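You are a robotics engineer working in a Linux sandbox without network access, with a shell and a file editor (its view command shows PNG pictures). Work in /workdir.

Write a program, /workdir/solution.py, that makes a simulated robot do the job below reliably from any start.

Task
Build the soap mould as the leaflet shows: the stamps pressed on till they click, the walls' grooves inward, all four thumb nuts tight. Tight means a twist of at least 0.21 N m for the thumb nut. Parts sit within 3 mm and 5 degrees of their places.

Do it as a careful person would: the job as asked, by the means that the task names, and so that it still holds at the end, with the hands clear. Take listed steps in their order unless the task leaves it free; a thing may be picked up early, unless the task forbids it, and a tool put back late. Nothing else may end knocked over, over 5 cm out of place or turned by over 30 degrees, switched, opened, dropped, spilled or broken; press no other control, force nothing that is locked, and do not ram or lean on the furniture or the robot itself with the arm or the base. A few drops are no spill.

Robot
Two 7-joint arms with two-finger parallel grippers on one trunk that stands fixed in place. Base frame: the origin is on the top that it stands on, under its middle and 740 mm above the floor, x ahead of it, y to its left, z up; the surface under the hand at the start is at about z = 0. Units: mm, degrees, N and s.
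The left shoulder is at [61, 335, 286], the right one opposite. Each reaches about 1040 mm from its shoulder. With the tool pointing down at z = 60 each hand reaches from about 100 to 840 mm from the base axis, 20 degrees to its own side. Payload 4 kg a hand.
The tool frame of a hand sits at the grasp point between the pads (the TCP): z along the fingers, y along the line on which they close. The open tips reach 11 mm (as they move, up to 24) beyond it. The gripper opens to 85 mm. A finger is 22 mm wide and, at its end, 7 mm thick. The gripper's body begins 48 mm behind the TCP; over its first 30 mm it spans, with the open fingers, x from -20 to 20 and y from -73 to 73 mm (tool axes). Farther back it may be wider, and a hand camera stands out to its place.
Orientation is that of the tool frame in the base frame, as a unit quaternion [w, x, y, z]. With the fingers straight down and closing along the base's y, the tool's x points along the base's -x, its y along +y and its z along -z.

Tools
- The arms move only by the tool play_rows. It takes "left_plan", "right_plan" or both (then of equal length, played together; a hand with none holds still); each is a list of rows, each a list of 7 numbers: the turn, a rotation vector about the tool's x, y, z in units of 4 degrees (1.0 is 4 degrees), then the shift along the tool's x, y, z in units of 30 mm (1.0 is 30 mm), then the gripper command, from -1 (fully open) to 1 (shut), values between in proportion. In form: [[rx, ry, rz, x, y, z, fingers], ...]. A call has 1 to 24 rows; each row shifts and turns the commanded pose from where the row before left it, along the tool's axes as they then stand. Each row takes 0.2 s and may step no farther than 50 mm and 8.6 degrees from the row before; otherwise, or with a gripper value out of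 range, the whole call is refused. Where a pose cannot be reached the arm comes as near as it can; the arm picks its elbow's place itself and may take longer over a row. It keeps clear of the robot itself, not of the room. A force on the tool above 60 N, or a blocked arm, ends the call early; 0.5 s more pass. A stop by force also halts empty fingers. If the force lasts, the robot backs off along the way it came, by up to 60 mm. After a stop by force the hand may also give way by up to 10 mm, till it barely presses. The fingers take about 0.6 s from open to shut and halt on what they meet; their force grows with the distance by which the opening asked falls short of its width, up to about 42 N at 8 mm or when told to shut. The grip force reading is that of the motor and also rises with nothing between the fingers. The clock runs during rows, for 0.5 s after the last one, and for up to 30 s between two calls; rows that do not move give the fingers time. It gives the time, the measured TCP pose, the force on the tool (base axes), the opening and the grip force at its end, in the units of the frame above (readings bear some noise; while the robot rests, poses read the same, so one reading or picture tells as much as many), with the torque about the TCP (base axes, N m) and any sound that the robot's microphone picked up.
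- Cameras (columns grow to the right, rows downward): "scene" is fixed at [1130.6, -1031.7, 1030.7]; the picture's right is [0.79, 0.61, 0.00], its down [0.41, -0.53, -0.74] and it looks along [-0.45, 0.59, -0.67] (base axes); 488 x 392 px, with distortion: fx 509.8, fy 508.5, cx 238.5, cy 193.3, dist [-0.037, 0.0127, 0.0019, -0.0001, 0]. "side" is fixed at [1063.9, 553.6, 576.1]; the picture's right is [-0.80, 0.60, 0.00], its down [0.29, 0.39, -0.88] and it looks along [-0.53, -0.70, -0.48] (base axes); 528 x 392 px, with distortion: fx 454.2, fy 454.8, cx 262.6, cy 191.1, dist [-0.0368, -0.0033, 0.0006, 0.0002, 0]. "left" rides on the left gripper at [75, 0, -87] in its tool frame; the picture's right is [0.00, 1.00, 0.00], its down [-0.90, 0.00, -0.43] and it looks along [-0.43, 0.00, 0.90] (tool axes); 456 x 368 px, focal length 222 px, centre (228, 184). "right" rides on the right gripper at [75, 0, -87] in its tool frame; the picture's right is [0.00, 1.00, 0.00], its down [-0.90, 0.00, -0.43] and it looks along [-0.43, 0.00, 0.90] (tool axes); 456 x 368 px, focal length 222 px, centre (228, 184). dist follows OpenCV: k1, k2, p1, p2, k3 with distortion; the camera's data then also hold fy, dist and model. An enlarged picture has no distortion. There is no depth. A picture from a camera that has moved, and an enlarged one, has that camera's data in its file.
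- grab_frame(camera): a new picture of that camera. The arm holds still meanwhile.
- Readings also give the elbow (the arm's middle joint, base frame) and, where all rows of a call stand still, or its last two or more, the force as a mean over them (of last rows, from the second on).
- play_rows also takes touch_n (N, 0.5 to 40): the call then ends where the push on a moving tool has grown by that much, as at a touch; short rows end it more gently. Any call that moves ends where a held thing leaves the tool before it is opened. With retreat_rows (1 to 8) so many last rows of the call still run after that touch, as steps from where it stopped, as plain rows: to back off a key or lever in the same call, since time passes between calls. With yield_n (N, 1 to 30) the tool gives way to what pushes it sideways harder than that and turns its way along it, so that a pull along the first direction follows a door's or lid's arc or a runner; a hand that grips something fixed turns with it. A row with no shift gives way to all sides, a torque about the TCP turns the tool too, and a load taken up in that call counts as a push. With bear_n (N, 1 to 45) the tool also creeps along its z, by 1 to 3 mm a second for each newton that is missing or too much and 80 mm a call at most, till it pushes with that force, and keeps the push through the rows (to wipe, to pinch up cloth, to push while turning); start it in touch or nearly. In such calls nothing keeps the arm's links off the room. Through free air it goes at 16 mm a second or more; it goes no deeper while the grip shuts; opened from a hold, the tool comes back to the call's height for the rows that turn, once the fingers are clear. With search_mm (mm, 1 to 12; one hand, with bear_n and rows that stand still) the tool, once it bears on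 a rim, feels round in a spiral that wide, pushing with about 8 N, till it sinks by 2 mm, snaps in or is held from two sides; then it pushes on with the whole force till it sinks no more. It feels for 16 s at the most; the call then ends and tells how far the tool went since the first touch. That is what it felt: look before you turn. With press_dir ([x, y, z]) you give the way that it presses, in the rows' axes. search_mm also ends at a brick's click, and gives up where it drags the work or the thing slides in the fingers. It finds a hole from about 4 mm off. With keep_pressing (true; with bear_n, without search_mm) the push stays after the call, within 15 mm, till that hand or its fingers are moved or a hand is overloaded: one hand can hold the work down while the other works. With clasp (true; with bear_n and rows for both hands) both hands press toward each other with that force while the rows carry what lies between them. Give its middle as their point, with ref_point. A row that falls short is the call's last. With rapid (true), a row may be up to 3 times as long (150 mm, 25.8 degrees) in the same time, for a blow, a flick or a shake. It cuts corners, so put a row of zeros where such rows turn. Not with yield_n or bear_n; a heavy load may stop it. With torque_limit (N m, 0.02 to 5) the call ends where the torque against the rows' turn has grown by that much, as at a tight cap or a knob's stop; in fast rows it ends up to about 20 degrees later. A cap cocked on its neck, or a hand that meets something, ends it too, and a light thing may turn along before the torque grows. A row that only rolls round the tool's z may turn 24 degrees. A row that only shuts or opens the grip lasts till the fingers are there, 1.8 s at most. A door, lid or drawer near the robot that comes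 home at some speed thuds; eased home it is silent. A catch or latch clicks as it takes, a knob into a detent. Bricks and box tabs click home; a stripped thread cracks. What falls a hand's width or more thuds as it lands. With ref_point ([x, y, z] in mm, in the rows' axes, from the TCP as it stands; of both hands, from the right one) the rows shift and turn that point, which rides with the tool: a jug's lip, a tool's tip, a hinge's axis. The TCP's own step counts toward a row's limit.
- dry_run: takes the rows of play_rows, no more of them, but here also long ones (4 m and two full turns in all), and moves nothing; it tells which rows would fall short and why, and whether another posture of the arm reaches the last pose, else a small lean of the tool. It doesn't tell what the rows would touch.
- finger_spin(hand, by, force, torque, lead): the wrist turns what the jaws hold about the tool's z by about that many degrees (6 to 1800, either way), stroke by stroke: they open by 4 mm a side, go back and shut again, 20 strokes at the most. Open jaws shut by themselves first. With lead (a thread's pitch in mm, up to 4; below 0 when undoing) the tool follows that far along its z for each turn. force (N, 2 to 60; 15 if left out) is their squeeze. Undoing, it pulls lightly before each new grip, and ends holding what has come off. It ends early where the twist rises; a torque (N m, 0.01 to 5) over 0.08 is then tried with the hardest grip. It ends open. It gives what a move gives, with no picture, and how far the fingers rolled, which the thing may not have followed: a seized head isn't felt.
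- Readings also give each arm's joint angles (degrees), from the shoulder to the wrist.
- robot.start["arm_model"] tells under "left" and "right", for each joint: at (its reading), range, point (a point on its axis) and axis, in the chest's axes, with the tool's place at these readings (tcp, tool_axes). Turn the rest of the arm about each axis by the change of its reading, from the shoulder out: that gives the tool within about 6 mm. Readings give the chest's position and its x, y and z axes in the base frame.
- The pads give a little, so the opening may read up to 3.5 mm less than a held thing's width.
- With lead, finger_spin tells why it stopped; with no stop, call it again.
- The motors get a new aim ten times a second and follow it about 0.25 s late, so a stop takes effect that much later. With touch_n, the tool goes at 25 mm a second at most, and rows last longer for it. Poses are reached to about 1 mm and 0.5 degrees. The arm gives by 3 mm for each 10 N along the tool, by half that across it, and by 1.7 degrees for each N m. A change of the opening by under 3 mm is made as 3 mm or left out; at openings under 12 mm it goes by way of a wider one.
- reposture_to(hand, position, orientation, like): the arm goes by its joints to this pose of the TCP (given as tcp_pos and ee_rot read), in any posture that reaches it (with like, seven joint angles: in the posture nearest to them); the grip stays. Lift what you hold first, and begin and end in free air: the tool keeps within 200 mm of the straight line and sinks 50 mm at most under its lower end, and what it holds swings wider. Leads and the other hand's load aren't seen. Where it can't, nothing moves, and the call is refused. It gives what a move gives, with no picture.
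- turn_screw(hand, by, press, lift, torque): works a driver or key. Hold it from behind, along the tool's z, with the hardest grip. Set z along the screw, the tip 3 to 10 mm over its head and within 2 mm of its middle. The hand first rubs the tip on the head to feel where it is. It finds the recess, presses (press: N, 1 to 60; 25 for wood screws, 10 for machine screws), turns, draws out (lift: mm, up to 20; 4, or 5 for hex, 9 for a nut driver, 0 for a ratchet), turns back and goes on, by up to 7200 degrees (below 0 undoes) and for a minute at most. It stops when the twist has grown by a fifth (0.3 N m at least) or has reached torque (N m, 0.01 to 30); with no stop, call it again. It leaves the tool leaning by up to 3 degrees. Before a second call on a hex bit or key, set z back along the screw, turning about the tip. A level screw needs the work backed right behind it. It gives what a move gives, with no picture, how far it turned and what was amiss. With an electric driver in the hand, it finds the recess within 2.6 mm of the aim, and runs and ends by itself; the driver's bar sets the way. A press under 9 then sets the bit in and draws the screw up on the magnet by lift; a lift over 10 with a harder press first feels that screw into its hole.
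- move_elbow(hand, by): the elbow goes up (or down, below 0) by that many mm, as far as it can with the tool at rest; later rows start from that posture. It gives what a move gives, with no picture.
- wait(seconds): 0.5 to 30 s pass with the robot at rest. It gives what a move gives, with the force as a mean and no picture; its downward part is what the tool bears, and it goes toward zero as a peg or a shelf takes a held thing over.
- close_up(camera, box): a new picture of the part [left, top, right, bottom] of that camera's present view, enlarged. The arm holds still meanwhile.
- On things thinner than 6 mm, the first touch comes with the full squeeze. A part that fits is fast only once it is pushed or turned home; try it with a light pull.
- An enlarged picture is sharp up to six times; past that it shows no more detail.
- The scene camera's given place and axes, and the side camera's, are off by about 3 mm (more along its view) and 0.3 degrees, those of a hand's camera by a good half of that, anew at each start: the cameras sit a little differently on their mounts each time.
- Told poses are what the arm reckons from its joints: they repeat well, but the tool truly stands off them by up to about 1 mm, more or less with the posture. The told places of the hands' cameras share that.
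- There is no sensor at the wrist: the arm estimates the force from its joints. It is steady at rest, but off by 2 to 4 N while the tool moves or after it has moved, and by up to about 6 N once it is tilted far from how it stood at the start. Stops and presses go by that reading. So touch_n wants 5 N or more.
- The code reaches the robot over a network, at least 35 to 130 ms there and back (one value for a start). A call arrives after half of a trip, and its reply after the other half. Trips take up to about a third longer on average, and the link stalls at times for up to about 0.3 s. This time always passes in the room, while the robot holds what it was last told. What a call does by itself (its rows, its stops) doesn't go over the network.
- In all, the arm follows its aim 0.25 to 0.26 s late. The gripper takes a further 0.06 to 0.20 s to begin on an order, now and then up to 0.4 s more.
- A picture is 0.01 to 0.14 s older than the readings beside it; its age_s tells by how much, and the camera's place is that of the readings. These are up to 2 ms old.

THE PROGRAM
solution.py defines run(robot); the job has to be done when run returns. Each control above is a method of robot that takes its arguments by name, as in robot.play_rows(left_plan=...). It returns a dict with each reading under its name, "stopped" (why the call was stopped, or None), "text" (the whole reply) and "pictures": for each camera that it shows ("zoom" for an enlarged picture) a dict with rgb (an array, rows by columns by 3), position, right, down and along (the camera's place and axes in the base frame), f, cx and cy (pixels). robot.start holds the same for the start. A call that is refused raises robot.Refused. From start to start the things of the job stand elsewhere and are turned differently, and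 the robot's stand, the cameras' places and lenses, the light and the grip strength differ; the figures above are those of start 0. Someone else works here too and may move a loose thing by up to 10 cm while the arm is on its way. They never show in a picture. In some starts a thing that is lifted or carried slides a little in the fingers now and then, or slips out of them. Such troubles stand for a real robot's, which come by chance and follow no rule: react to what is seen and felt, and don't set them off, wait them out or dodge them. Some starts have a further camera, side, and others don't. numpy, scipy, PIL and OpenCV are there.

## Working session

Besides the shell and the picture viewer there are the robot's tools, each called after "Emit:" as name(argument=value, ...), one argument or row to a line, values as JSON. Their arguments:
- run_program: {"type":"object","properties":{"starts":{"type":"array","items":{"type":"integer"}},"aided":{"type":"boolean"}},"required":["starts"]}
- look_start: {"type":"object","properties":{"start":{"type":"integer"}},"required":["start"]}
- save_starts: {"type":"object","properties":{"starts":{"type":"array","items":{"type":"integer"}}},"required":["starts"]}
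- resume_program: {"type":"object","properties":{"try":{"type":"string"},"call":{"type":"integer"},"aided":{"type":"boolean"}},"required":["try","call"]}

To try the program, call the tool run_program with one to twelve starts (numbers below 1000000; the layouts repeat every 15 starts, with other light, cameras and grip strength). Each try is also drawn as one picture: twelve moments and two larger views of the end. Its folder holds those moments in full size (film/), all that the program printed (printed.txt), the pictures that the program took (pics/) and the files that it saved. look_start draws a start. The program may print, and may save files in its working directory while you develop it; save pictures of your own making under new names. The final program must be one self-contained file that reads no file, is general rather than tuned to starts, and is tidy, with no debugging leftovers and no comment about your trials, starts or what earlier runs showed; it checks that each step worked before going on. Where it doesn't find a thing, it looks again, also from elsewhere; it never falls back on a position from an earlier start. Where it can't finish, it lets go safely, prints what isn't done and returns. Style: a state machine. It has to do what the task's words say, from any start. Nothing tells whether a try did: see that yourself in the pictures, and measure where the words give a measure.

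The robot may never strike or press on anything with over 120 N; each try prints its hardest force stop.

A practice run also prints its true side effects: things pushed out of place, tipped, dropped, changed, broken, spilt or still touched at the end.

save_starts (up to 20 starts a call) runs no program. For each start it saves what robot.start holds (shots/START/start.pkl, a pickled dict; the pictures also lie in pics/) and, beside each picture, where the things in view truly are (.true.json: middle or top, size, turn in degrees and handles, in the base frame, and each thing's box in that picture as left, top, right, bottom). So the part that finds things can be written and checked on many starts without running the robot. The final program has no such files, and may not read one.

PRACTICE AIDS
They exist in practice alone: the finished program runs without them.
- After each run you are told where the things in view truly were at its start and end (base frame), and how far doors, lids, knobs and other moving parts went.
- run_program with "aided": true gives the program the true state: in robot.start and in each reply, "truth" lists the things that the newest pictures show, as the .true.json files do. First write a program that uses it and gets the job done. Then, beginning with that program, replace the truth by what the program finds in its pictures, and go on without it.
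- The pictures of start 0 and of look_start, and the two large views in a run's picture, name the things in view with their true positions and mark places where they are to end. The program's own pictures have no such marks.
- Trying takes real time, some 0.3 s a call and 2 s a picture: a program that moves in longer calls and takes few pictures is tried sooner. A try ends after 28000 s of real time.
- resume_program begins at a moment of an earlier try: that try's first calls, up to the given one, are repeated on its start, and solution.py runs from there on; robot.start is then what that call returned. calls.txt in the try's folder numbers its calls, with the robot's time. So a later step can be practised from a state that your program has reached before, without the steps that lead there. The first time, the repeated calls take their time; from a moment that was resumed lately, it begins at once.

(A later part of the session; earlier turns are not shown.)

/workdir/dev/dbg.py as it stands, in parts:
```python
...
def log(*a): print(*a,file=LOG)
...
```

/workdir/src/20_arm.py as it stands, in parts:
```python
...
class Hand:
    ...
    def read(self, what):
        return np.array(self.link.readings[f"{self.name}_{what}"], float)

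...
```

Emit:
run_program(
  starts=[30,31,32,33,35,37,38,39,40,41,42,44],
)

```text
start 30: the program ran to its end; ended at 1312 s after 762 calls; force stops 0; side effects: none; picture: runs/022_start30/film.png
truly, at the start (base frame, mm): soap mould base middle [432.0, -137.0, 60.0], turned 81.0 degrees; long mould wall middle [335.0, -512.0, 37.0], turned 6.0 degrees; short mould wall middle [399.0, -367.0, 37.0], turned 171.0 degrees; long mould wall middle [349.0, -408.0, 37.0], turned -7.0 degrees; short mould wall middle [408.0, -312.0, 37.0], turned 171.0 degrees; long divider middle [460.0, 30.0, 35.0], turned 171.0 degrees; cross divider middle [466.0, 70.0, 35.0], turned 171.0 degrees; clamp bar middle [479.0, 159.0, 30.0], turned 171.0 degrees; cross divider middle [472.0, 109.0, 35.0], turned 171.0 degrees; clamp bar middle [489.0, 222.0, 30.0], turned 171.0 degrees; lavender soap stamp middle [502.0, -554.0, 13.0], turned 168.0 degrees; mint soap stamp middle [665.0, -99.0, 15.0], turned -166.0 degrees; honey soap stamp middle [641.0, -267.0, 15.0], turned -93.0 degrees; honey soap stamp middle [591.0, 52.0, 20.0], turned 46.0 degrees; mint soap stamp middle [632.0, -333.0, 14.0], turned -111.0 degrees; lavender soap stamp middle [573.0, -543.0, 20.0], turned 53.0 degrees
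truly, at the end (base frame, mm): soap mould base middle [432.0, -138.0, 60.0], turned 81.0 degrees; long mould wall middle [346.0, -125.0, 55.0], turned -99.0 degrees; short mould wall middle [444.0, -51.0, 55.0], turned 171.0 degrees; long mould wall middle [517.0, -151.0, 55.0], turned 81.0 degrees; short mould wall middle [418.0, -225.0, 55.0], turned -9.0 degrees; long divider middle [431.0, -138.0, 53.0], turned -99.0 degrees; cross divider middle [427.0, -166.0, 53.0], turned 171.0 degrees; clamp bar middle [415.0, -245.0, 83.0], turned 171.0 degrees; cross divider middle [435.0, -110.0, 53.0], turned 171.0 degrees; clamp bar middle [449.0, -32.0, 83.0], turned 171.0 degrees; lavender soap stamp middle [462.0, -199.0, 38.0], turned 121.0 degrees; mint soap stamp middle [394.0, -132.0, 38.0], turned -43.0 degrees; honey soap stamp middle [385.0, -187.0, 38.0], turned -96.0 degrees; honey soap stamp middle [479.0, -88.0, 38.0], turned 80.0 degrees; mint soap stamp middle [471.0, -144.0, 38.0], turned -9.0 degrees; lavender soap stamp middle [402.0, -77.0, 38.0], turned 134.0 degrees
The mould is built.
home 19 setbacks 0 real 4814

start 31: the program ran to its end; ended at 1988 s after 1150 calls; force stops 0; side effects: soap cross0 is still touched; picture: runs/022_start31/film.png
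truly, at the start (base frame, mm): soap mould base middle [492.0, 32.0, 60.0], turned 100.0 degrees; long mould wall middle [610.0, -403.0, 11.0], turned -171.0 degrees; short mould wall middle [556.0, -250.0, 37.0], turned -172.0 degrees; long mould wall middle [637.0, -286.0, 37.0], turned 12.0 degrees; short mould wall middle [525.0, -141.0, 37.0], turned -170.0 degrees; long divider middle [465.0, 200.0, 35.0], turned -170.0 degrees; cross divider middle [458.0, 239.0, 35.0], turned -170.0 degrees; clamp bar middle [442.0, 328.0, 30.0], turned -170.0 degrees; cross divider middle [451.0, 279.0, 35.0], turned -170.0 degrees; clamp bar middle [431.0, 391.0, 30.0], turned -170.0 degrees; lavender soap stamp middle [649.0, -140.0, 20.0], turned 104.0 degrees; mint soap stamp middle [707.0, -133.0, 20.0], turned 100.0 degrees; honey soap stamp middle [639.0, -2.0, 20.0], turned 100.0 degrees; honey soap stamp middle [715.0, 9.0, 20.0], turned -168.0 degrees; mint soap stamp middle [714.0, -73.0, 20.0], turned -19.0 degrees; lavender soap stamp middle [696.0, -212.0, 20.0], turned 17.0 degrees
truly, at the end (base frame, mm): soap mould base middle [494.0, 33.0, 60.0], turned 100.0 degrees; long mould wall middle [408.0, 17.0, 55.0], turned -80.0 degrees; short mould wall middle [507.0, -54.0, 55.0], turned 10.0 degrees; long mould wall middle [579.0, 49.0, 55.0], turned 100.0 degrees; short mould wall middle [479.0, 119.0, 55.0], turned -170.0 degrees; long divider middle [493.0, 32.0, 53.0], turned -81.0 degrees; cross divider middle [496.0, 5.0, 114.0], turned 11.0 degrees; clamp bar middle [442.0, 328.0, 30.0], turned -170.0 degrees; cross divider middle [488.0, 60.0, 53.0], turned -170.0 degrees; clamp bar middle [431.0, 391.0, 30.0], turned -170.0 degrees; lavender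 soap stamp middle [445.0, 81.0, 38.0], turned 151.0 degrees; mint soap stamp middle [532.0, 40.0, 38.0], turned 93.0 degrees; honey soap stamp middle [465.0, -29.0, 38.0], turned 130.0 degrees; honey soap stamp middle [522.0, 95.0, 38.0], turned -41.0 degrees; mint soap stamp middle [455.0, 26.0, 38.0], turned -94.0 degrees; lavender soap stamp middle [542.0, -16.0, 38.0], turned -79.0 degrees
Setback 71 the honey stamp is not where it was
Setback 570 the cross divider does not go in
Setback 672 the cross divider does not go in
Setback 780 the cross divider does not go in
Setback 923 the cross divider does not go in
Setback 1038 the cross divider does not go in
Setback 1150 the cross divider does not go in
home 12 setbacks 7 real 7284

start 32: the program ran to its end; ended at 1363 s after 825 calls; force stops 0; side effects: none; picture: runs/022_start32/film.png
truly, at the start (base frame, mm): soap mould base middle [485.0, 6.0, 60.0], turned 89.0 degrees; long mould wall middle [499.0, -405.0, 33.0], turned -20.0 degrees; short mould wall middle [484.0, -226.0, 37.0], turned 179.0 degrees; long mould wall middle [506.0, -293.0, 37.0], turned -2.0 degrees; short mould wall middle [485.0, -170.0, 37.0], turned 179.0 degrees; long divider middle [489.0, 176.0, 35.0], turned 179.0 degrees; cross divider middle [490.0, 216.0, 35.0], turned 179.0 degrees; clamp bar middle [491.0, 306.0, 30.0], turned 179.0 degrees; cross divider middle [490.0, 256.0, 35.0], turned 179.0 degrees; clamp bar middle [491.0, 370.0, 30.0], turned 179.0 degrees; lavender soap stamp middle [632.0, -121.0, 20.0], turned 56.0 degrees; mint soap stamp middle [688.0, -305.0, 20.0], turned -176.0 degrees; honey soap stamp middle [696.0, -85.0, 20.0], turned 170.0 degrees; honey soap stamp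 middle [667.0, -1.0, 20.0], turned 89.0 degrees; mint soap stamp middle [677.0, -244.0, 20.0], turned -162.0 degrees; lavender soap stamp middle [614.0, -178.0, 20.0], turned -157.0 degrees
truly, at the end (base frame, mm): soap mould base middle [488.0, 9.0, 60.0], turned 89.0 degrees; long mould wall middle [401.0, 11.0, 55.0], turned -91.0 degrees; short mould wall middle [490.0, 98.0, 55.0], turned 179.0 degrees; long mould wall middle [574.0, 8.0, 55.0], turned 89.0 degrees; short mould wall middle [487.0, -78.0, 55.0], turned -1.0 degrees; long divider middle [489.0, 10.0, 53.0], turned -91.0 degrees; cross divider middle [490.0, 38.0, 53.0], turned 179.0 degrees; clamp bar middle [488.0, 117.0, 83.0], turned 179.0 degrees; cross divider middle [488.0, -18.0, 53.0], turned 179.0 degrees; clamp bar middle [486.0, -98.0, 83.0], turned 179.0 degrees; lavender soap stamp middle [526.0, -48.0, 38.0], turned 7.0 degrees; mint soap stamp middle [527.0, 8.0, 38.0], turned -16.0 degrees; honey soap stamp middle [527.0, 64.0, 38.0], turned -95.0 degrees; honey soap stamp middle [448.0, -47.0, 38.0], turned 142.0 degrees; mint soap stamp middle [449.0, 9.0, 38.0], turned -139.0 degrees; lavender soap stamp middle [449.0, 65.0, 38.0], turned -29.0 degrees
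Setback 408 the short wall left the fingers
The mould is built.
home 19 setbacks 1 real 5119

start 33: the program ran to its end; ended at 1464 s after 869 calls; force stops 0; side effects: none; picture: runs/022_start33/film.png
truly, at the start (base frame, mm): soap mould base middle [483.0, -17.0, 60.0], turned 96.0 degrees; long mould wall middle [475.0, -425.0, 34.0], turned -20.0 degrees; short mould wall middle [509.0, -248.0, 37.0], turned -174.0 degrees; long mould wall middle [423.0, -293.0, 37.0], turned -171.0 degrees; short mould wall middle [503.0, -192.0, 37.0], turned -174.0 degrees; long divider middle [467.0, 152.0, 35.0], turned -174.0 degrees; cross divider middle [463.0, 192.0, 35.0], turned -174.0 degrees; clamp bar middle [454.0, 281.0, 30.0], turned -174.0 degrees; cross divider middle [459.0, 232.0, 35.0], turned -174.0 degrees; clamp bar middle [447.0, 345.0, 30.0], turned -174.0 degrees; lavender soap stamp middle [724.0, -334.0, 20.0], turned 9.0 degrees; mint soap stamp middle [612.0, 96.0, 20.0], turned 29.0 degrees; honey soap stamp middle [674.0, 48.0, 20.0], turned 83.0 degrees; honey soap stamp middle [661.0, -51.0, 20.0], turned -93.0 degrees; mint soap stamp middle [645.0, -156.0, 20.0], turned 16.0 degrees; lavender soap stamp middle [605.0, -302.0, 20.0], turned 119.0 degrees
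truly, at the end (base frame, mm): soap mould base middle [483.0, -17.0, 60.0], turned 96.0 degrees; long mould wall middle [570.0, -8.0, 55.0], turned 96.0 degrees; short mould wall middle [493.0, -104.0, 55.0], turned 6.0 degrees; long mould wall middle [398.0, -26.0, 55.0], turned -84.0 degrees; short mould wall middle [474.0, 71.0, 55.0], turned -174.0 degrees; long divider middle [483.0, -17.0, 53.0], turned 96.0 degrees; cross divider middle [487.0, -45.0, 53.0], turned -174.0 degrees; clamp bar middle [472.0, 90.0, 83.0], turned -174.0 degrees; cross divider middle [480.0, 11.0, 53.0], turned 6.0 degrees; clamp bar middle [494.0, -125.0, 83.0], turned -174.0 degrees; lavender soap stamp middle [528.0, -69.0, 38.0], turned 82.0 degrees; mint soap stamp middle [522.0, -13.0, 38.0], turned 6.0 degrees; honey soap stamp middle [516.0, 43.0, 38.0], turned 94.0 degrees; honey soap stamp middle [450.0, -77.0, 38.0], turned 10.0 degrees; mint soap stamp middle [445.0, -21.0, 38.0], turned 130.0 degrees; lavender soap stamp middle [439.0, 35.0, 38.0], turned 95.0 degrees
Setback 70 the honey stamp is not where it was
Setback 376 the long wall does not go in
The mould is built.
home 19 setbacks 2 real 5395

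start 35: the program ran to its end; ended at 2266 s after 1301 calls; force stops 0; side effects: none; picture: runs/022_start35/film.png
truly, at the start (base frame, mm): soap mould base middle [469.0, 17.0, 60.0], turned 85.0 degrees; long mould wall middle [377.0, -363.0, 37.0], turned 8.0 degrees; short mould wall middle [398.0, -233.0, 37.0], turned 177.0 degrees; long mould wall middle [458.0, -279.0, 37.0], turned 175.0 degrees; short mould wall middle [454.0, -159.0, 37.0], turned 175.0 degrees; long divider middle [487.0, 186.0, 35.0], turned 175.0 degrees; cross divider middle [491.0, 226.0, 35.0], turned 175.0 degrees; clamp bar middle [500.0, 315.0, 30.0], turned 175.0 degrees; cross divider middle [495.0, 265.0, 35.0], turned 175.0 degrees; clamp bar middle [506.0, 379.0, 30.0], turned 175.0 degrees; lavender soap stamp middle [629.0, -402.0, 13.0], turned -61.0 degrees; mint soap stamp middle [625.0, -171.0, 20.0], turned -173.0 degrees; honey soap stamp middle [700.0, 79.0, 15.0], turned -128.0 degrees; honey soap stamp middle [719.0, 220.0, 13.0], turned -46.0 degrees; mint soap stamp middle [681.0, -282.0, 6.0], turned -20.0 degrees; lavender soap stamp middle [681.0, -138.0, 14.0], turned -132.0 degrees
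truly, at the end (base frame, mm): soap mould base middle [472.0, 20.0, 60.0], turned 84.0 degrees; long mould wall middle [558.0, 12.0, 55.0], turned 84.0 degrees; short mould wall middle [481.0, 109.0, 55.0], turned 174.0 degrees; long mould wall middle [386.0, 30.0, 55.0], turned -96.0 degrees; short mould wall middle [463.0, -66.0, 55.0], turned -6.0 degrees; long divider middle [473.0, 21.0, 53.0], turned 84.0 degrees; cross divider middle [476.0, 50.0, 53.0], turned 174.0 degrees; clamp bar middle [482.0, 128.0, 83.0], turned 174.0 degrees; cross divider middle [470.0, -6.0, 53.0], turned 174.0 degrees; clamp bar middle [461.0, -87.0, 83.0], turned 174.0 degrees; lavender soap stamp middle [439.0, 80.0, 38.0], turned 99.0 degrees; mint soap stamp middle [511.0, 16.0, 38.0], turned 117.0 degrees; honey soap stamp middle [517.0, 72.0, 38.0], turned -153.0 degrees; honey soap stamp middle [428.0, -32.0, 38.0], turned -145.0 degrees; mint soap stamp middle [434.0, 24.0, 38.0], turned 51.0 degrees; lavender soap stamp middle [506.0, -39.0, 38.0], turned -126.0 degrees
Setback 298 the honey stamp does not go in
Setback 388 the honey stamp does not go in
Setback 483 the honey stamp does not go in
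Setback 567 the honey stamp does not go in
Setback 660 the honey stamp does not go in
Setback 752 the honey stamp does not go in
The mould is built.
home 19 setbacks 6 real 7645

start 37: the program ran to its end; ended at 1162 s after 710 calls; force stops 0; side effects: none; picture: runs/022_start37/film.png
truly, at the start (base frame, mm): soap mould base middle [448.0, -34.0, 60.0], turned 78.0 degrees; long mould wall middle [393.0, -436.0, 35.0], turned -157.0 degrees; short mould wall middle [402.0, -262.0, 37.0], turned 168.0 degrees; long mould wall middle [404.0, -327.0, 37.0], turned 168.0 degrees; short mould wall middle [414.0, -207.0, 37.0], turned 168.0 degrees; long divider middle [484.0, 132.0, 35.0], turned 168.0 degrees; cross divider middle [492.0, 171.0, 35.0], turned 168.0 degrees; clamp bar middle [510.0, 259.0, 30.0], turned 168.0 degrees; cross divider middle [500.0, 210.0, 35.0], turned 168.0 degrees; clamp bar middle [523.0, 322.0, 30.0], turned 168.0 degrees; lavender soap stamp middle [601.0, -396.0, 15.0], turned -163.0 degrees; mint soap stamp middle [599.0, -185.0, 20.0], turned -43.0 degrees; honey soap stamp middle [602.0, 113.0, 20.0], turned -19.0 degrees; honey soap stamp middle [617.0, -130.0, 20.0], turned -110.0 degrees; mint soap stamp middle [649.0, -215.0, 6.0], turned -103.0 degrees; lavender soap stamp middle [676.0, -39.0, 14.0], turned 43.0 degrees
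truly, at the end (base frame, mm): soap mould base middle [448.0, -34.0, 60.0], turned 78.0 degrees; long mould wall middle [363.0, -16.0, 55.0], turned -102.0 degrees; short mould wall middle [429.0, -120.0, 55.0], turned -12.0 degrees; long mould wall middle [532.0, -51.0, 55.0], turned 78.0 degrees; short mould wall middle [465.0, 53.0, 55.0], turned 168.0 degrees; long divider middle [448.0, -34.0, 53.0], turned -102.0 degrees; cross divider middle [442.0, -61.0, 53.0], turned 168.0 degrees; clamp bar middle [469.0, 72.0, 83.0], turned 168.0 degrees; cross divider middle [453.0, -7.0, 53.0], turned 168.0 degrees; clamp bar middle [425.0, -140.0, 83.0], turned 168.0 degrees; lavender soap stamp middle [421.0, 29.0, 38.0], turned -54.0 degrees; mint soap stamp middle [410.0, -26.0, 38.0], turned -94.0 degrees; honey soap stamp middle [497.0, 13.0, 38.0], turned -117.0 degrees; honey soap stamp middle [398.0, -81.0, 38.0], turned -21.0 degrees; mint soap stamp middle [486.0, -42.0, 38.0], turned -35.0 degrees; lavender soap stamp middle [474.0, -97.0, 38.0], turned 18.0 degrees
Setback 18 the right camera does not show the base clearly
The mould is built.
home 19 setbacks 1 real 4008

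start 38: the program ran to its end; ended at 1836 s after 1050 calls; force stops 0; side effects: none; picture: runs/022_start38/film.png
truly, at the start (base frame, mm): soap mould base middle [369.0, -7.0, 60.0], turned 135.0 degrees; long mould wall middle [674.0, -291.0, 20.0], turned 65.0 degrees; short mould wall middle [533.0, -170.0, 37.0], turned -135.0 degrees; long mould wall middle [589.0, -205.0, 37.0], turned -135.0 degrees; short mould wall middle [543.0, -110.0, 37.0], turned -135.0 degrees; long divider middle [250.0, 115.0, 35.0], turned -135.0 degrees; cross divider middle [222.0, 143.0, 35.0], turned -135.0 degrees; clamp bar middle [159.0, 207.0, 30.0], turned -135.0 degrees; cross divider middle [194.0, 172.0, 35.0], turned -135.0 degrees; clamp bar middle [114.0, 253.0, 30.0], turned -135.0 degrees; lavender soap stamp middle [730.0, -113.0, 20.0], turned 135.0 degrees; mint soap stamp middle [627.0, 9.0, 20.0], turned -89.0 degrees; honey soap stamp middle [630.0, -86.0, 20.0], turned 53.0 degrees; honey soap stamp middle [282.0, 245.0, 20.0], turned 171.0 degrees; mint soap stamp middle [591.0, 71.0, 20.0], turned -80.0 degrees; lavender soap stamp middle [743.0, -59.0, 13.0], turned -172.0 degrees
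truly, at the end (base frame, mm): soap mould base middle [369.0, -6.0, 60.0], turned 135.0 degrees; long mould wall middle [430.0, 55.0, 55.0], turned 135.0 degrees; short mould wall middle [431.0, -69.0, 55.0], turned 45.0 degrees; long mould wall middle [307.0, -67.0, 55.0], turned -45.0 degrees; short mould wall middle [306.0, 56.0, 55.0], turned -135.0 degrees; long divider middle [368.0, -7.0, 53.0], turned -45.0 degrees; cross divider middle [347.0, 13.0, 53.0], turned 45.0 degrees; clamp bar middle [445.0, -83.0, 83.0], turned -135.0 degrees; cross divider middle [388.0, -26.0, 53.0], turned -135.0 degrees; clamp bar middle [114.0, 253.0, 30.0], turned -135.0 degrees; lavender soap stamp middle [436.0, -18.0, 38.0], turned 131.0 degrees; mint soap stamp middle [397.0, 21.0, 38.0], turned -95.0 degrees; honey soap stamp middle [357.0, 61.0, 38.0], turned -35.0 degrees; honey soap stamp middle [381.0, -73.0, 38.0], turned -150.0 degrees; mint soap stamp middle [342.0, -34.0, 38.0], turned -99.0 degrees; lavender soap stamp middle [302.0, 6.0, 38.0], turned 12.0 degrees
Setback 40 the left hand has no clear way
Setback 554 the cross divider does not go in
Setback 720 the cross divider does not go in
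Setback 821 the cross divider does not go in
Setback 937 the clamp bar leaves no room for the fingers
Setback 1015 the clamp bar leaves no room for the fingers
Setback 1050 the left hand has no clear way
home 14 setbacks 7 real 6466

start 39: the program ran to its end; ended at 1489 s after 848 calls; force stops 0; side effects: none; picture: runs/022_start39/film.png
truly, at the start (base frame, mm): soap mould base middle [413.0, -35.0, 60.0], turned 140.0 degrees; long mould wall middle [700.0, -250.0, 37.0], turned -130.0 degrees; short mould wall middle [594.0, -181.0, 37.0], turned -130.0 degrees; long mould wall middle [609.0, -269.0, 37.0], turned 41.0 degrees; short mould wall middle [807.0, -223.0, 6.0], turned -130.0 degrees; long divider middle [284.0, 75.0, 35.0], turned -130.0 degrees; cross divider middle [253.0, 100.0, 35.0], turned -130.0 degrees; clamp bar middle [183.0, 157.0, 30.0], turned -130.0 degrees; cross divider middle [222.0, 125.0, 35.0], turned -130.0 degrees; clamp bar middle [134.0, 198.0, 30.0], turned -130.0 degrees; lavender soap stamp middle [817.0, -77.0, 14.0], turned 176.0 degrees; mint soap stamp middle [599.0, 50.0, 20.0], turned -122.0 degrees; honey soap stamp middle [563.0, 171.0, 6.0], turned -164.0 degrees; honey soap stamp middle [394.0, 272.0, 15.0], turned -42.0 degrees; mint soap stamp middle [667.0, -91.0, 20.0], turned 123.0 degrees; lavender soap stamp middle [708.0, -22.0, 20.0], turned -125.0 degrees
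truly, at the end (base frame, mm): soap mould base middle [414.0, -35.0, 60.0], turned 141.0 degrees; long mould wall middle [360.0, -103.0, 55.0], turned -39.0 degrees; short mould wall middle [346.0, 20.0, 55.0], turned -129.0 degrees; long mould wall middle [470.0, 31.0, 55.0], turned 141.0 degrees; short mould wall middle [484.0, -92.0, 55.0], turned 51.0 degrees; long divider middle [415.0, -36.0, 53.0], turned -39.0 degrees; cross divider middle [393.0, -19.0, 53.0], turned -130.0 degrees; clamp bar middle [497.0, -104.0, 83.0], turned 51.0 degrees; cross divider middle [437.0, -53.0, 53.0], turned -129.0 degrees; clamp bar middle [331.0, 32.0, 83.0], turned 51.0 degrees; lavender soap stamp middle [483.0, -41.0, 38.0], turned 95.0 degrees; mint soap stamp middle [439.0, -5.0, 38.0], turned 25.0 degrees; honey soap stamp middle [396.0, 30.0, 38.0], turned 177.0 degrees; honey soap stamp middle [433.0, -101.0, 38.0], turned -148.0 degrees; mint soap stamp middle [390.0, -66.0, 38.0], turned -113.0 degrees; lavender soap stamp middle [346.0, -30.0, 38.0], turned -18.0 degrees
Setback 101 the mint stamp is not where it was
Setback 350 the long wall left the fingers
The mould is built.
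home 19 setbacks 2 real 5175

start 40: the program ran to its end; ended at 2035 s after 1213 calls; force stops 0; side effects: none; picture: runs/022_start40/film.png
truly, at the start (base frame, mm): soap mould base middle [432.0, -39.0, 60.0], turned 76.0 degrees; long mould wall middle [331.0, -469.0, 11.0], turned 160.0 degrees; short mould wall middle [379.0, -264.0, 37.0], turned 166.0 degrees; long mould wall middle [378.0, -330.0, 37.0], turned 166.0 degrees; short mould wall middle [392.0, -210.0, 37.0], turned 166.0 degrees; long divider middle [475.0, 126.0, 35.0], turned 166.0 degrees; cross divider middle [485.0, 165.0, 35.0], turned 166.0 degrees; clamp bar middle [506.0, 252.0, 30.0], turned 166.0 degrees; cross divider middle [494.0, 204.0, 35.0], turned 166.0 degrees; clamp bar middle [521.0, 314.0, 30.0], turned 166.0 degrees; lavender soap stamp middle [621.0, -225.0, 14.0], turned 91.0 degrees; mint soap stamp middle [603.0, -288.0, 14.0], turned -93.0 degrees; honey soap stamp middle [540.0, -285.0, 20.0], turned 38.0 degrees; honey soap stamp middle [625.0, -73.0, 20.0], turned 33.0 degrees; mint soap stamp middle [586.0, -352.0, 15.0], turned 42.0 degrees; lavender soap stamp middle [582.0, -158.0, 20.0], turned 34.0 degrees
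truly, at the end (base frame, mm): soap mould base middle [434.0, -37.0, 60.0], turned 76.0 degrees; long mould wall middle [518.0, -57.0, 55.0], turned 76.0 degrees; short mould wall middle [412.0, -122.0, 55.0], turned -14.0 degrees; long mould wall middle [349.0, -15.0, 55.0], turned -104.0 degrees; short mould wall middle [456.0, 49.0, 55.0], turned 166.0 degrees; long divider middle [434.0, -36.0, 53.0], turned -104.0 degrees; cross divider middle [427.0, -63.0, 53.0], turned 166.0 degrees; clamp bar middle [407.0, -141.0, 83.0], turned 166.0 degrees; cross divider middle [441.0, -9.0, 53.0], turned 167.0 degrees; clamp bar middle [459.0, 69.0, 83.0], turned 166.0 degrees; lavender soap stamp middle [409.0, 27.0, 38.0], turned -109.0 degrees; mint soap stamp middle [472.0, -46.0, 38.0], turned 31.0 degrees; honey soap stamp middle [382.0, -82.0, 38.0], turned 62.0 degrees; honey soap stamp middle [485.0, 8.0, 38.0], turned 151.0 degrees; mint soap stamp middle [396.0, -28.0, 38.0], turned -179.0 degrees; lavender soap stamp middle [458.0, -101.0, 38.0], turned -17.0 degrees
Setback 518 the long divider does not go in
Setback 659 the cross divider does not go in
Setback 797 the cross divider does not go in
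Setback 907 the cross divider does not go in
Setback 1137 no thumb nut is in sight
The mould is built.
home 19 setbacks 5 real 6918

start 41: the program ran to its end; ended at 2153 s after 1256 calls; force stops 0; side effects: none; picture: runs/022_start41/film.png
truly, at the start (base frame, mm): soap mould base middle [456.0, -16.0, 60.0], turned 105.0 degrees; long mould wall middle [493.0, -401.0, 37.0], turned 21.0 degrees; short mould wall middle [517.0, -240.0, 37.0], turned -165.0 degrees; long mould wall middle [547.0, -298.0, 37.0], turned -165.0 degrees; short mould wall middle [503.0, -186.0, 37.0], turned -165.0 degrees; long divider middle [415.0, 149.0, 35.0], turned -165.0 degrees; cross divider middle [405.0, 187.0, 35.0], turned -165.0 degrees; clamp bar middle [382.0, 274.0, 30.0], turned -165.0 degrees; cross divider middle [394.0, 226.0, 35.0], turned -165.0 degrees; clamp bar middle [365.0, 336.0, 30.0], turned -165.0 degrees; lavender soap stamp middle [771.0, -348.0, 14.0], turned 130.0 degrees; mint soap stamp middle [723.0, -289.0, 20.0], turned 33.0 degrees; honey soap stamp middle [675.0, 95.0, 6.0], turned -116.0 degrees; honey soap stamp middle [681.0, 41.0, 6.0], turned -92.0 degrees; mint soap stamp middle [671.0, -38.0, 20.0], turned -124.0 degrees; lavender soap stamp middle [623.0, -79.0, 20.0], turned 141.0 degrees
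truly, at the end (base frame, mm): soap mould base middle [457.0, -17.0, 60.0], turned 105.0 degrees; long mould wall middle [540.0, 5.0, 55.0], turned 105.0 degrees; short mould wall middle [480.0, -103.0, 55.0], turned 15.0 degrees; long mould wall middle [373.0, -40.0, 55.0], turned -75.0 degrees; short mould wall middle [433.0, 67.0, 55.0], turned -165.0 degrees; long divider middle [456.0, -18.0, 53.0], turned 105.0 degrees; cross divider middle [464.0, -45.0, 53.0], turned -165.0 degrees; clamp bar middle [430.0, 87.0, 83.0], turned 15.0 degrees; cross divider middle [449.0, 9.0, 53.0], turned 15.0 degrees; clamp bar middle [485.0, -122.0, 83.0], turned -165.0 degrees; lavender soap stamp middle [509.0, -61.0, 38.0], turned 107.0 degrees; mint soap stamp middle [494.0, -7.0, 38.0], turned 47.0 degrees; honey soap stamp middle [480.0, 47.0, 38.0], turned -19.0 degrees; honey soap stamp middle [434.0, -82.0, 38.0], turned 7.0 degrees; mint soap stamp middle [419.0, -27.0, 38.0], turned 10.0 degrees; lavender soap stamp middle [405.0, 27.0, 38.0], turned -102.0 degrees
Setback 463 the long divider does not go in
Setback 517 the long divider left the fingers
Setback 614 the long divider does not go in
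Setback 724 the long divider does not go in
Setback 892 the cross divider does not go in
Setback 1164 the thumb nut left the fingers
The mould is built.
home 19 setbacks 6 real 7075

start 42: the program ran to its end; ended at 1489 s after 780 calls; force stops 0; side effects: soap long is still touched; picture: runs/022_start42/film.png
truly, at the start (base frame, mm): soap mould base middle [469.0, -34.0, 60.0], turned 89.0 degrees; long mould wall middle [477.0, -392.0, 37.0], turned 179.0 degrees; short mould wall middle [693.0, -244.0, 23.0], turned -87.0 degrees; long mould wall middle [468.0, -343.0, 37.0], turned -2.0 degrees; short mould wall middle [466.0, -210.0, 37.0], turned 179.0 degrees; long divider middle [475.0, 136.0, 35.0], turned 179.0 degrees; cross divider middle [476.0, 176.0, 35.0], turned 179.0 degrees; clamp bar middle [478.0, 266.0, 30.0], turned 179.0 degrees; cross divider middle [477.0, 216.0, 35.0], turned 179.0 degrees; clamp bar middle [480.0, 330.0, 30.0], turned 179.0 degrees; lavender soap stamp middle [501.0, -434.0, 14.0], turned -111.0 degrees; mint soap stamp middle [532.0, -270.0, 20.0], turned 154.0 degrees; honey soap stamp middle [694.0, -105.0, 14.0], turned 48.0 degrees; honey soap stamp middle [701.0, 142.0, 13.0], turned 101.0 degrees; mint soap stamp middle [640.0, 26.0, 20.0], turned 108.0 degrees; lavender soap stamp middle [657.0, -391.0, 20.0], turned 74.0 degrees
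truly, at the end (base frame, mm): soap mould base middle [470.0, -33.0, 60.0], turned 89.0 degrees; long mould wall middle [384.0, -31.0, 55.0], turned -91.0 degrees; short mould wall middle [473.0, 55.0, 55.0], turned 179.0 degrees; long mould wall middle [557.0, -35.0, 55.0], turned 88.0 degrees; short mould wall middle [469.0, -121.0, 55.0], turned -1.0 degrees; long divider middle [471.0, -33.0, 115.0], turned 88.0 degrees; cross divider middle [476.0, 176.0, 35.0], turned 179.0 degrees; clamp bar middle [478.0, 266.0, 30.0], turned 179.0 degrees; cross divider middle [477.0, 216.0, 35.0], turned 179.0 degrees; clamp bar middle [480.0, 330.0, 30.0], turned 179.0 degrees; lavender soap stamp middle [433.0, 23.0, 38.0], turned 58.0 degrees; mint soap stamp middle [509.0, -34.0, 38.0], turned 67.0 degrees; honey soap stamp middle [511.0, 22.0, 38.0], turned 165.0 degrees; honey soap stamp middle [430.0, -89.0, 38.0], turned -1.0 degrees; mint soap stamp middle [431.0, -33.0, 38.0], turned -147.0 degrees; lavender soap stamp middle [508.0, -90.0, 38.0], turned -171.0 degrees
Setback 105 the fingers met something on their way to the mint stamp
Setback 239 the fingers met something on their way to the mint stamp
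Setback 291 the fingers met something on their way to the mint stamp
Setback 376 the fingers met something on their way to the mint stamp
Setback 427 the fingers met something on their way to the mint stamp
Setback 513 the fingers met something on their way to the mint stamp
Setback 780 the long divider does not go in
home 10 setbacks 7 real 4922

start 44: the program ran to its end; ended at 1717 s after 1001 calls; force stops 0; side effects: none; picture: runs/022_start44/film.png
truly, at the start (base frame, mm): soap mould base middle [407.0, -69.0, 60.0], turned 83.0 degrees; long mould wall middle [360.0, -453.0, 37.0], turned 176.0 degrees; short mould wall middle [380.0, -299.0, 37.0], turned 173.0 degrees; long mould wall middle [387.0, -364.0, 37.0], turned 173.0 degrees; short mould wall middle [387.0, -244.0, 37.0], turned 173.0 degrees; long divider middle [431.0, 99.0, 35.0], turned 173.0 degrees; cross divider middle [436.0, 139.0, 35.0], turned 173.0 degrees; clamp bar middle [447.0, 228.0, 30.0], turned 173.0 degrees; cross divider middle [441.0, 179.0, 35.0], turned 173.0 degrees; clamp bar middle [455.0, 292.0, 30.0], turned 173.0 degrees; lavender soap stamp middle [400.0, -411.0, 20.0], turned -4.0 degrees; mint soap stamp middle [611.0, -309.0, 6.0], turned -124.0 degrees; honey soap stamp middle [611.0, -179.0, 20.0], turned 51.0 degrees; honey soap stamp middle [605.0, -60.0, 20.0], turned 34.0 degrees; mint soap stamp middle [587.0, -428.0, 15.0], turned -164.0 degrees; lavender soap stamp middle [505.0, -307.0, 20.0], turned 55.0 degrees
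truly, at the end (base frame, mm): soap mould base middle [408.0, -68.0, 60.0], turned 83.0 degrees; long mould wall middle [494.0, -79.0, 55.0], turned 83.0 degrees; short mould wall middle [419.0, 20.0, 55.0], turned 172.0 degrees; long mould wall middle [323.0, -57.0, 55.0], turned -97.0 degrees; short mould wall middle [398.0, -156.0, 55.0], turned -7.0 degrees; long divider middle [408.0, -68.0, 53.0], turned 83.0 degrees; cross divider middle [412.0, -41.0, 53.0], turned 173.0 degrees; clamp bar middle [394.0, -175.0, 83.0], turned 173.0 degrees; cross divider middle [405.0, -96.0, 53.0], turned -7.0 degrees; clamp bar middle [422.0, 38.0, 83.0], turned 173.0 degrees; mint soap stamp middle [370.0, -63.0, 38.0], turned -53.0 degrees; honey soap stamp middle [454.0, -17.0, 38.0], turned 163.0 degrees; honey soap stamp middle [362.0, -119.0, 38.0], turned 131.0 degrees; mint soap stamp middle [447.0, -73.0, 38.0], turned -38.0 degrees; lavender soap stamp middle [377.0, -8.0, 38.0], turned 180.0 degrees; thumb nut middle [333.0, 50.0, 102.0], turned 52.0 degrees
Setback 457 the short wall does not go in
Setback 561 the long divider is not where it was
Setback 699 the cross divider does not go in
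The mould is built.
home 19 setbacks 3 real 5899
```

```bash
cd /workdir; cat > dev/sb.py <<'E'
"""python3 dev/sb.py RUN start:k ... : log lines of the state before the k-th setback"""
import sys,re
for a in sys.argv[2:]:
    s,ks=a.split(':'); L=open(f'/workdir/runs/{sys.argv[1]}_start{s}/log.txt').read().split('\n')
    idx=[i for i,l in enumerate(L) if 'SETBACK' in l]
    for k in ks.split(','):
        i=idx[int(k)]; j=max([n for n in range(i) if '] inspect' in L[n]]+[i-40])
        print('==',s,k); out=[]
        for l in L[j+1:i+1]:
            if re.search(r'\] (pick|carry|insert)|aim_at',l): continue
            l=re.sub(r'\s+',' ',l.replace('np.float64','')).replace('[ ','[')
            l=re.sub(r'(-?\d+\.\d)\d',r'\1',l) if 'held' not in l and 'support' not in l else l
            out.append(l[:200]+('' if 'held' in l else '\n'))
        print(''.join(out),end='')
E
python3 dev/sb.py 022 31:1,2 41:0 40:1
```

```text
== 31 1
 inspect d[134, 135] cross divider 0.8 [1.5 209.3 34.9] tilt 0 yaw -0.1
 pick ('left', 'grasp [24. 0. 26.] from 0 w4 c6', 'open', (20.0), 'lean', 0)
 held d137 0.81 [0.5 0.42 -1.3 ]  held d138 0.75 [-0.16 -0.32 0.59]  look_at_mould d[139] support 0.77/212 [0.2 -0.1 -0. ] tilt 0 yaw -0.1
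 fitted [1.0 -0.0 0.3] [[-0.9, 0.3, 0.5], [-0.8, -0.3, 0.4], [0.3, 1.1, 0.3], [0.3, 0.6, 0.0], [0.7, -0.9, -0.1]]
 held d140 0.78 [-0.22 -0.51 0.37]  held d141 0.77 [-0.34 -0.39 0.76]  enter True 0.0 [-4.4 -6.6] [0.1 -0.5 -5.5 -0.1 0.7 0.0] [1.2 -2.4 0.1]
 held d142 0.78 [-0.23 -0.34 0.61]  lower False [-0.2 0.5 1.5 0.1 1.1 0.0] [1.7 0.3 3. ]
 held d143 0.77 [-0.31 -0.53 0.32]  held d144 0.79 [0.11 0.09 0.1 ]  enter True 0.9 [-6.4 -6.3] [-0.5 -0.5 -6.3 -0.1 -0.0 0.3] [4. -0.2 -1.3]
 held d145 0.78 [-0.41 0.1 0.99]  lower False [0.1 0.6 2.4 0.4 1.3 0.0] [0.3 -2. 5.5]
 held d146 0.77 [-0.25 -0.08 0.69]  held d147 0.78 [0.21 -0.03 -0.01]  enter True 1.4 [-5.2 -5.3] [-0.7 -0.5 -5.3 -0.2 0.0 0.3] [4.1 -0.1 -0.4]
 held d148 0.80 [-0.17 0.25 0.85]  lower False [-0.1 0.7 1.9 0.2 1.0 -0.0] [4.7 -0.4 1. ]
 held d149 0.78 [-0.13 -0.17 0.35]  held d150 0.79 [0.13 -0.19 -0.08]  enter True 1.9 [-5.6 -5.6] [-0.6 0.1 -5.6 -0.2 -0. -0.1 ] [3.4 0.8 -1.9]
 held d151 0.79 [-0.35 -0.06 1.11]  lower False [-0.2 0.3 3.0 0.0 1.3 0.0] [4.4 0.7 1.7]
 SETBACK the cross divider does not go in
== 31 2
 inspect d[153, 154] cross divider 0.8 [1.5 249.6 35.6] tilt 0 yaw -180.0
 pick ('left', 'grasp [24. 0. 26.] from 0 w4 c6', 'open', (20.0), 'lean', 0)
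 held d156 0.76 [-0.49 0.15 1.01]  held d157 0.76 [-0.39 -0.46 0.78]  look_at_mould d[158] support 0.75/213 [0.1 -0. -0. ] tilt 0 yaw 0.1
 fitted [0.6 -0.0 0.4] [[0.8, 0.2, 0.3], [-0.4, -0.4, 0.3], [0.2, 0.9, 0.4], [0.7, 0.1, 0.0], [0.7, -0.4, -0.0]]
 held d159 0.78 [-0.28 -0.67 0.44]  held d160 0.76 [-0.05 -0.17 0.4 ]  enter True 0.0 [-5.3 -6.6] [-0.2 -0.5 -6.0 -0.0 0.4 0.1] [0.8 -0.2 0.3]
 held d161 0.78 [-0.33 0.29 1.27]  lower False [-0.2 0.7 2.2 0.0 1.7 -0.2] [0.8 -1.5 5.4]
 held d162 0.78 [-0.25 -0.3 0.62]  held d163 0.78 [0.02 -0.15 0.14]  enter True 0.9 [-6.2 -6.6] [-0.3 0.1 -6.4 0.0 0.1 0.1] [1.8 -2.3 1.8]
 held d164 0.78 [0.3 -0.46 -1.25]  lower False [0.6 0.4 2.1 0.1 -0.8 0.0] [1.9 -1.8 1.9]
 held d165 0.74 [0.9 1.96 0.53] SLIP held d166 0.80 [-0.22 -0.48 0.58]  enter False 1.4 [-2.9 -5.2] [-0.0 0.2 -4.1 0.1 0.8 -0.2] [5.5 0.7 -0.2]
 held d167 0.78 [-0.32 -0.34 0.54]  held d168 0.79 [0.02 -0.05 0.14]  enter True 1.9 [-6.7 -5.8] [-0.8 -0.1 -6.2 -0.1 -0.3 -0.1] [3.1 -1.6 1.1]
 held d169 0.78 [-0.37 -0.26 0.75]  lower False [-0.3 0.3 2.0 0.1 1.1 -0.1 ] [0.7 1.5 5.9]
 SETBACK the cross divider does not go in
== 41 0
 inspect d[114, 115] long divider 0.7 [2.8 170.4 34.8] tilt 0 yaw 179.8
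 pick ('right', 'grasp [4. 0. 26.] from 0 w4 c0', 'open', (20.0), 'lean', 0)
 held d117 0.75 [-1.76 8.36 7.68] SLIP held d118 0.73 [3.48 2.62 -8.04] SLIP look_at_mould d[119] support 0.77/161 [0.5 -0.2 0.1] tilt 0 yaw -0.1
 fitted [0.6 -0.1 0.1] [[0.8, -0.4, 0.0], [0.4, 0.6, 0.3], [-0.6, -0.1, -0.0], [0.1, -0.6, -0.0]]
 held d120 0.72 [0.43 0.25 -0.9 ]  held d121 0.70 [0. -0.03 -0.05]  enter True 0.0 [-5.9 -6.0] [0.1 -0.4 -5.9 -0.1 0.0 0.0] [-0.1 -0.8 0.2]
 held d122 0.77 [-1.55 2.34 9.14] SLIP lower False [-4.5 0.4 -1.7 0.3 8.7 -0. ] [-0.8 0.2 3.6]
 held d123 0.75 [-0.82 4.07 -0.89] SLIP held d124 0.70 [0.83 1.98 0.36] SLIP enter True 0.9 [-6.4 -7.7] [-1.6 -0.6 -7.0 0.0 0.4 0.0] [-1.2 -0.4 -2. ]
 held d125 0.74 [0.85 -0.79 0.64]  lower False [-1.7 0.8 12.9 0.0 0.1 -0.0] [0. 0. 0.]
 held d126 0.80 [-0.28 -1.56 -0.07] SLIP held d127 0.76 [0.93 -1.49 0.88]  enter True 1.4 [-3.5 -6.4] [-1.2 -0.0 -4.9 0.1 0.9 -0.0] [-0.7 0.1 0.4]
 held d128 0.76 [0.75 -0.85 0.71]  lower False [-1.9 1.2 17.1 -0.0 1.0 -0.0] [0.5 -0.3 0.3]
 held d129 0.78 [-0.42 -0.71 -0.3 ]  held d130 0.67 [1.08 -0.44 0.31]  enter True 1.9 [-4.3 -4.9] [-1.3 0.5 -4.6 -0.0 0.1 -0.3] [0.6 0.7 -0.6]
 held d131 0.58 [1.43 -1.86 -1.53] SLIP lower False [-1.1 0.2 19.7 0.0 -1.2 0.2] [0.1 0. 0.7]
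 SETBACK the long divider does not go in
== 40 1
 inspect d[154, 155] cross divider 0.8 [1.2 208.3 35.2] tilt 1 yaw -0.0
 pick ('right', 'grasp [24. 0. 26.] from 0 w4 c6', 'open', (20.0), 'lean', 1)
 held d157 0.78 [0.31 0.6 -0.29]  held d158 0.77 [-0.1 0.08 0.32]  look_at_mould d[159] support 0.76/213 [0.7 -0.1 -0.1] tilt 0 yaw -0.0
 fitted [-0.5 -0.5 0. ] [[-0.3, -0.3, 0.1], [0.1, 0.3, -0.1], [-0.4, -0.1, -0.0], [0.4, -0.6, -0.0], [0.6, -0.9, 0.0]]
 held d160 0.66 [2.49 13.1 21.95] SLIP held d161 0.67 [-1.53 7.32 0.2 ] SLIP enter True 0.0 [-12.2 -11.8] [4.6 0.1 -12.0 -0.0 -0.1 0.0] [1.3 -0.8 -0.7]
 held d162 0.74 [0.19 -0.01 -0.29]  lower False [1.3 -0.2 13.8 -0.0 0.0 0.0] [-0.1 0.7 -0.9]
 held d163 0.72 [0.31 -0.02 -0.43]  held d164 0.73 [0.11 -0.01 -0.2 ]  enter True 0.9 [-5.5 -5.1] [0.5 0.1 -5.3 -0.0 -0.1 -0.2] [0.9 -0.9 -1.1]
 held d165 0.74 [-0.13 -0.11 0.05]  lower False [-0.7 -0.4 9.7 -0.1 0.1 0.2 ] [1.5 -1. -0.8]
 held d166 0.72 [0.12 0.03 -0.15]  held d167 0.73 [-0.01 0.06 0. ]  enter True 1.4 [-5.9 -5.6] [-0.0 -0.4 -5.8 -0.0 -0.0 0.2] [0.7 -0.4 -1.4]
 held d168 0.73 [0.03 0.09 0.01]  lower False [-1.2 -0.7 9.2 -0.1 0.3 -0.1] [0.6 -1.2 -0.1]
 held d169 0.71 [0.12 0.11 -0.1 ]  held d170 0.73 [0.09 -0.02 -0.15]  enter True 1.9 [-5.6 -5.7] [-0.1 -0.2 -5.7 0.0 0.0 -0.3] [0.6 -2.8 -0.6]
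 held d171 0.74 [-0.11 0.22 0.24]  lower False [-0.2 0.2 8.8 -0.1 0.0 -0.0] [0.5 -1.3 0. ]
 SETBACK the cross divider does not go in
```

```bash
cd /workdir; cat > dev/sl.py <<'E'
import sys,re,glob
for f in sorted(glob.glob(f'/workdir/runs/{sys.argv[1]}_start*/log.txt')):
    kind='';out=[];n=0;k=0
    for l in open(f):
        m=re.match(r'\[.*\] (\w+) (.*) (left|right)',l)
        if m:
            kind=m.group(2)
            if m.group(1)=='pick': n+=1;k=0
        if 'held d' in l: k+=1
        if 'SLIP' in l and 'divider' not in kind and k<=6: out.append(f"{n}.{k} {kind.replace('thumb ','').replace('clamp ','')[-6:]} "+','.join(f'{float(x):.1f}' for x in re.search(r'\[(.*)\]',l).group(1).split()))
        if 'left the fingers' in l: out.append(f'{n}.{k} DROP {kind}')
    print(f.split('start')[1][:2],'; '.join(out)[:420])
E
python3 dev/sl.py 022; python3 dev/sb.py 022 35:0 | cut -c1-260 | head -9
```

```text
30 2.1  stamp -0.5,1.6,-0.2; 4.3  stamp -7.5,3.3,14.9
31 11.3 t wall -0.2,5.8,-0.9
32 4.3  stamp 9.9,4.0,-25.8; 4.6  stamp -11.0,4.0,25.2; 9.1 t wall 1.1,12.0,0.5; 9.1 DROP short wall; 10.4 t wall 1.9,-0.4,-2.3
33 8.6 g wall -0.5,-0.1,-1.8; 9.6 g wall 0.1,-0.4,-2.0
35 2.1  stamp -1.5,1.1,0.1; 9.3  stamp -3.0,4.9,0.4; 20.1 bar 1.0,1.5,-1.2
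37 4.5  stamp -1.8,3.0,0.1
38 8.6 g wall 1.3,-0.3,-1.6
39 8.1 DROP long wall; 11.2 t wall 1.6,2.2,-6.2; 11.3 t wall -1.5,2.1,5.5; 12.4 t wall 0.2,2.0,-2.5; 12.5 t wall -0.6,0.8,2.2
40 2.5  stamp 1.3,-0.1,-3.9; 3.1  stamp -0.1,1.5,-0.5; 3.2  stamp -1.8,3.1,-0.0; 4.2  stamp -7.3,3.2,14.7; 6.1  stamp 2.5,5.3,-15.2; 10.1 t wall 0.5,0.6,-2.1; 10.2 t wall 0.5,-0.4,-2.9; 10.6 t wall -0.9,1.3,3.7
41 4.2  stamp 1.1,-1.6,-2.3; 7.1 g wall -0.5,11.2,0.0; 12.0 DROP long divider; 20.3 bar 0.0,0.6,-2.1; 20.4 bar -0.0,-0.5,2.0; 24.1 DROP thumb nut; 25.2 nut 2.0,-0.8,0.7
42 1.2  stamp -3.5,4.8,1.7; 4.2  stamp 10.2,2.4,-27.4; 4.6  stamp -7.1,1.2,17.2
44 3.2  stamp -7.3,3.5,13.7; 7.3 g wall -0.3,-1.8,0.5; 10.5 t wall -0.2,2.4,-7.8; 11.5 t wall -0.3,2.7,-8.0; 16.1 bar 0.4,1.6,-0.8
== 35 0
 inspect d[58, 59, 60] honey stamp 0.7 [222.8 82.1 15.6] tilt 49 yaw -0.1
 pick ('left', 'grasp [8.6 0. 19.9] from 45 w30 c16', 'open', (46.0), 'lean', 12)
 held d62 0.90 [0.25 0.28 -0.16]  held d63 0.90 [-0.2 0.16 0.19]  look_at_mould d[64] support 0.81/278 [0.1 -0.1 -0.2] tilt 0 yaw 0.0
 held d65 0.91 [0.16 0.42 -0.9 ]  held d66 0.92 [0.01 0.03 -0.05]  enter False 0.0 [7.1 7.3] [-1.6 -1.5 7.2 -0.6 -1.0 0.1] [-1.4 -1.5 2.5]
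 held d67 0.90 [-0.02 0.03 -0.01]  held d68 0.92 [0.03 -0.01 -0.06]  enter False 0.9 [6.3 6.7] [-1.5 -1.9 6.5 -0.5 -1.4 0.1] [-3.7 -1. 3.3]
 held d69 0.91 [-0.05 0.01 0.12]  held d70 0.91 [0.05 -0.03 -0.1 ]  enter False 1.4 [6.6 6.9] [-1.6 -2.3 6.8 -0.6 -1.2 0.2] [-1.9 -2.4 3.3]
 held d71 0.92 [-0.02 0.01 0.03]  held d72 0.91 [0.03 0.01 -0.1 ]  enter False 1.9 [6.9 7.1] [-1.4 -2.0 7.0 -0.7 -1.1 0.3] [-1.1 -2.3 2.8]
 SETBACK the honey stamp does not go in
```

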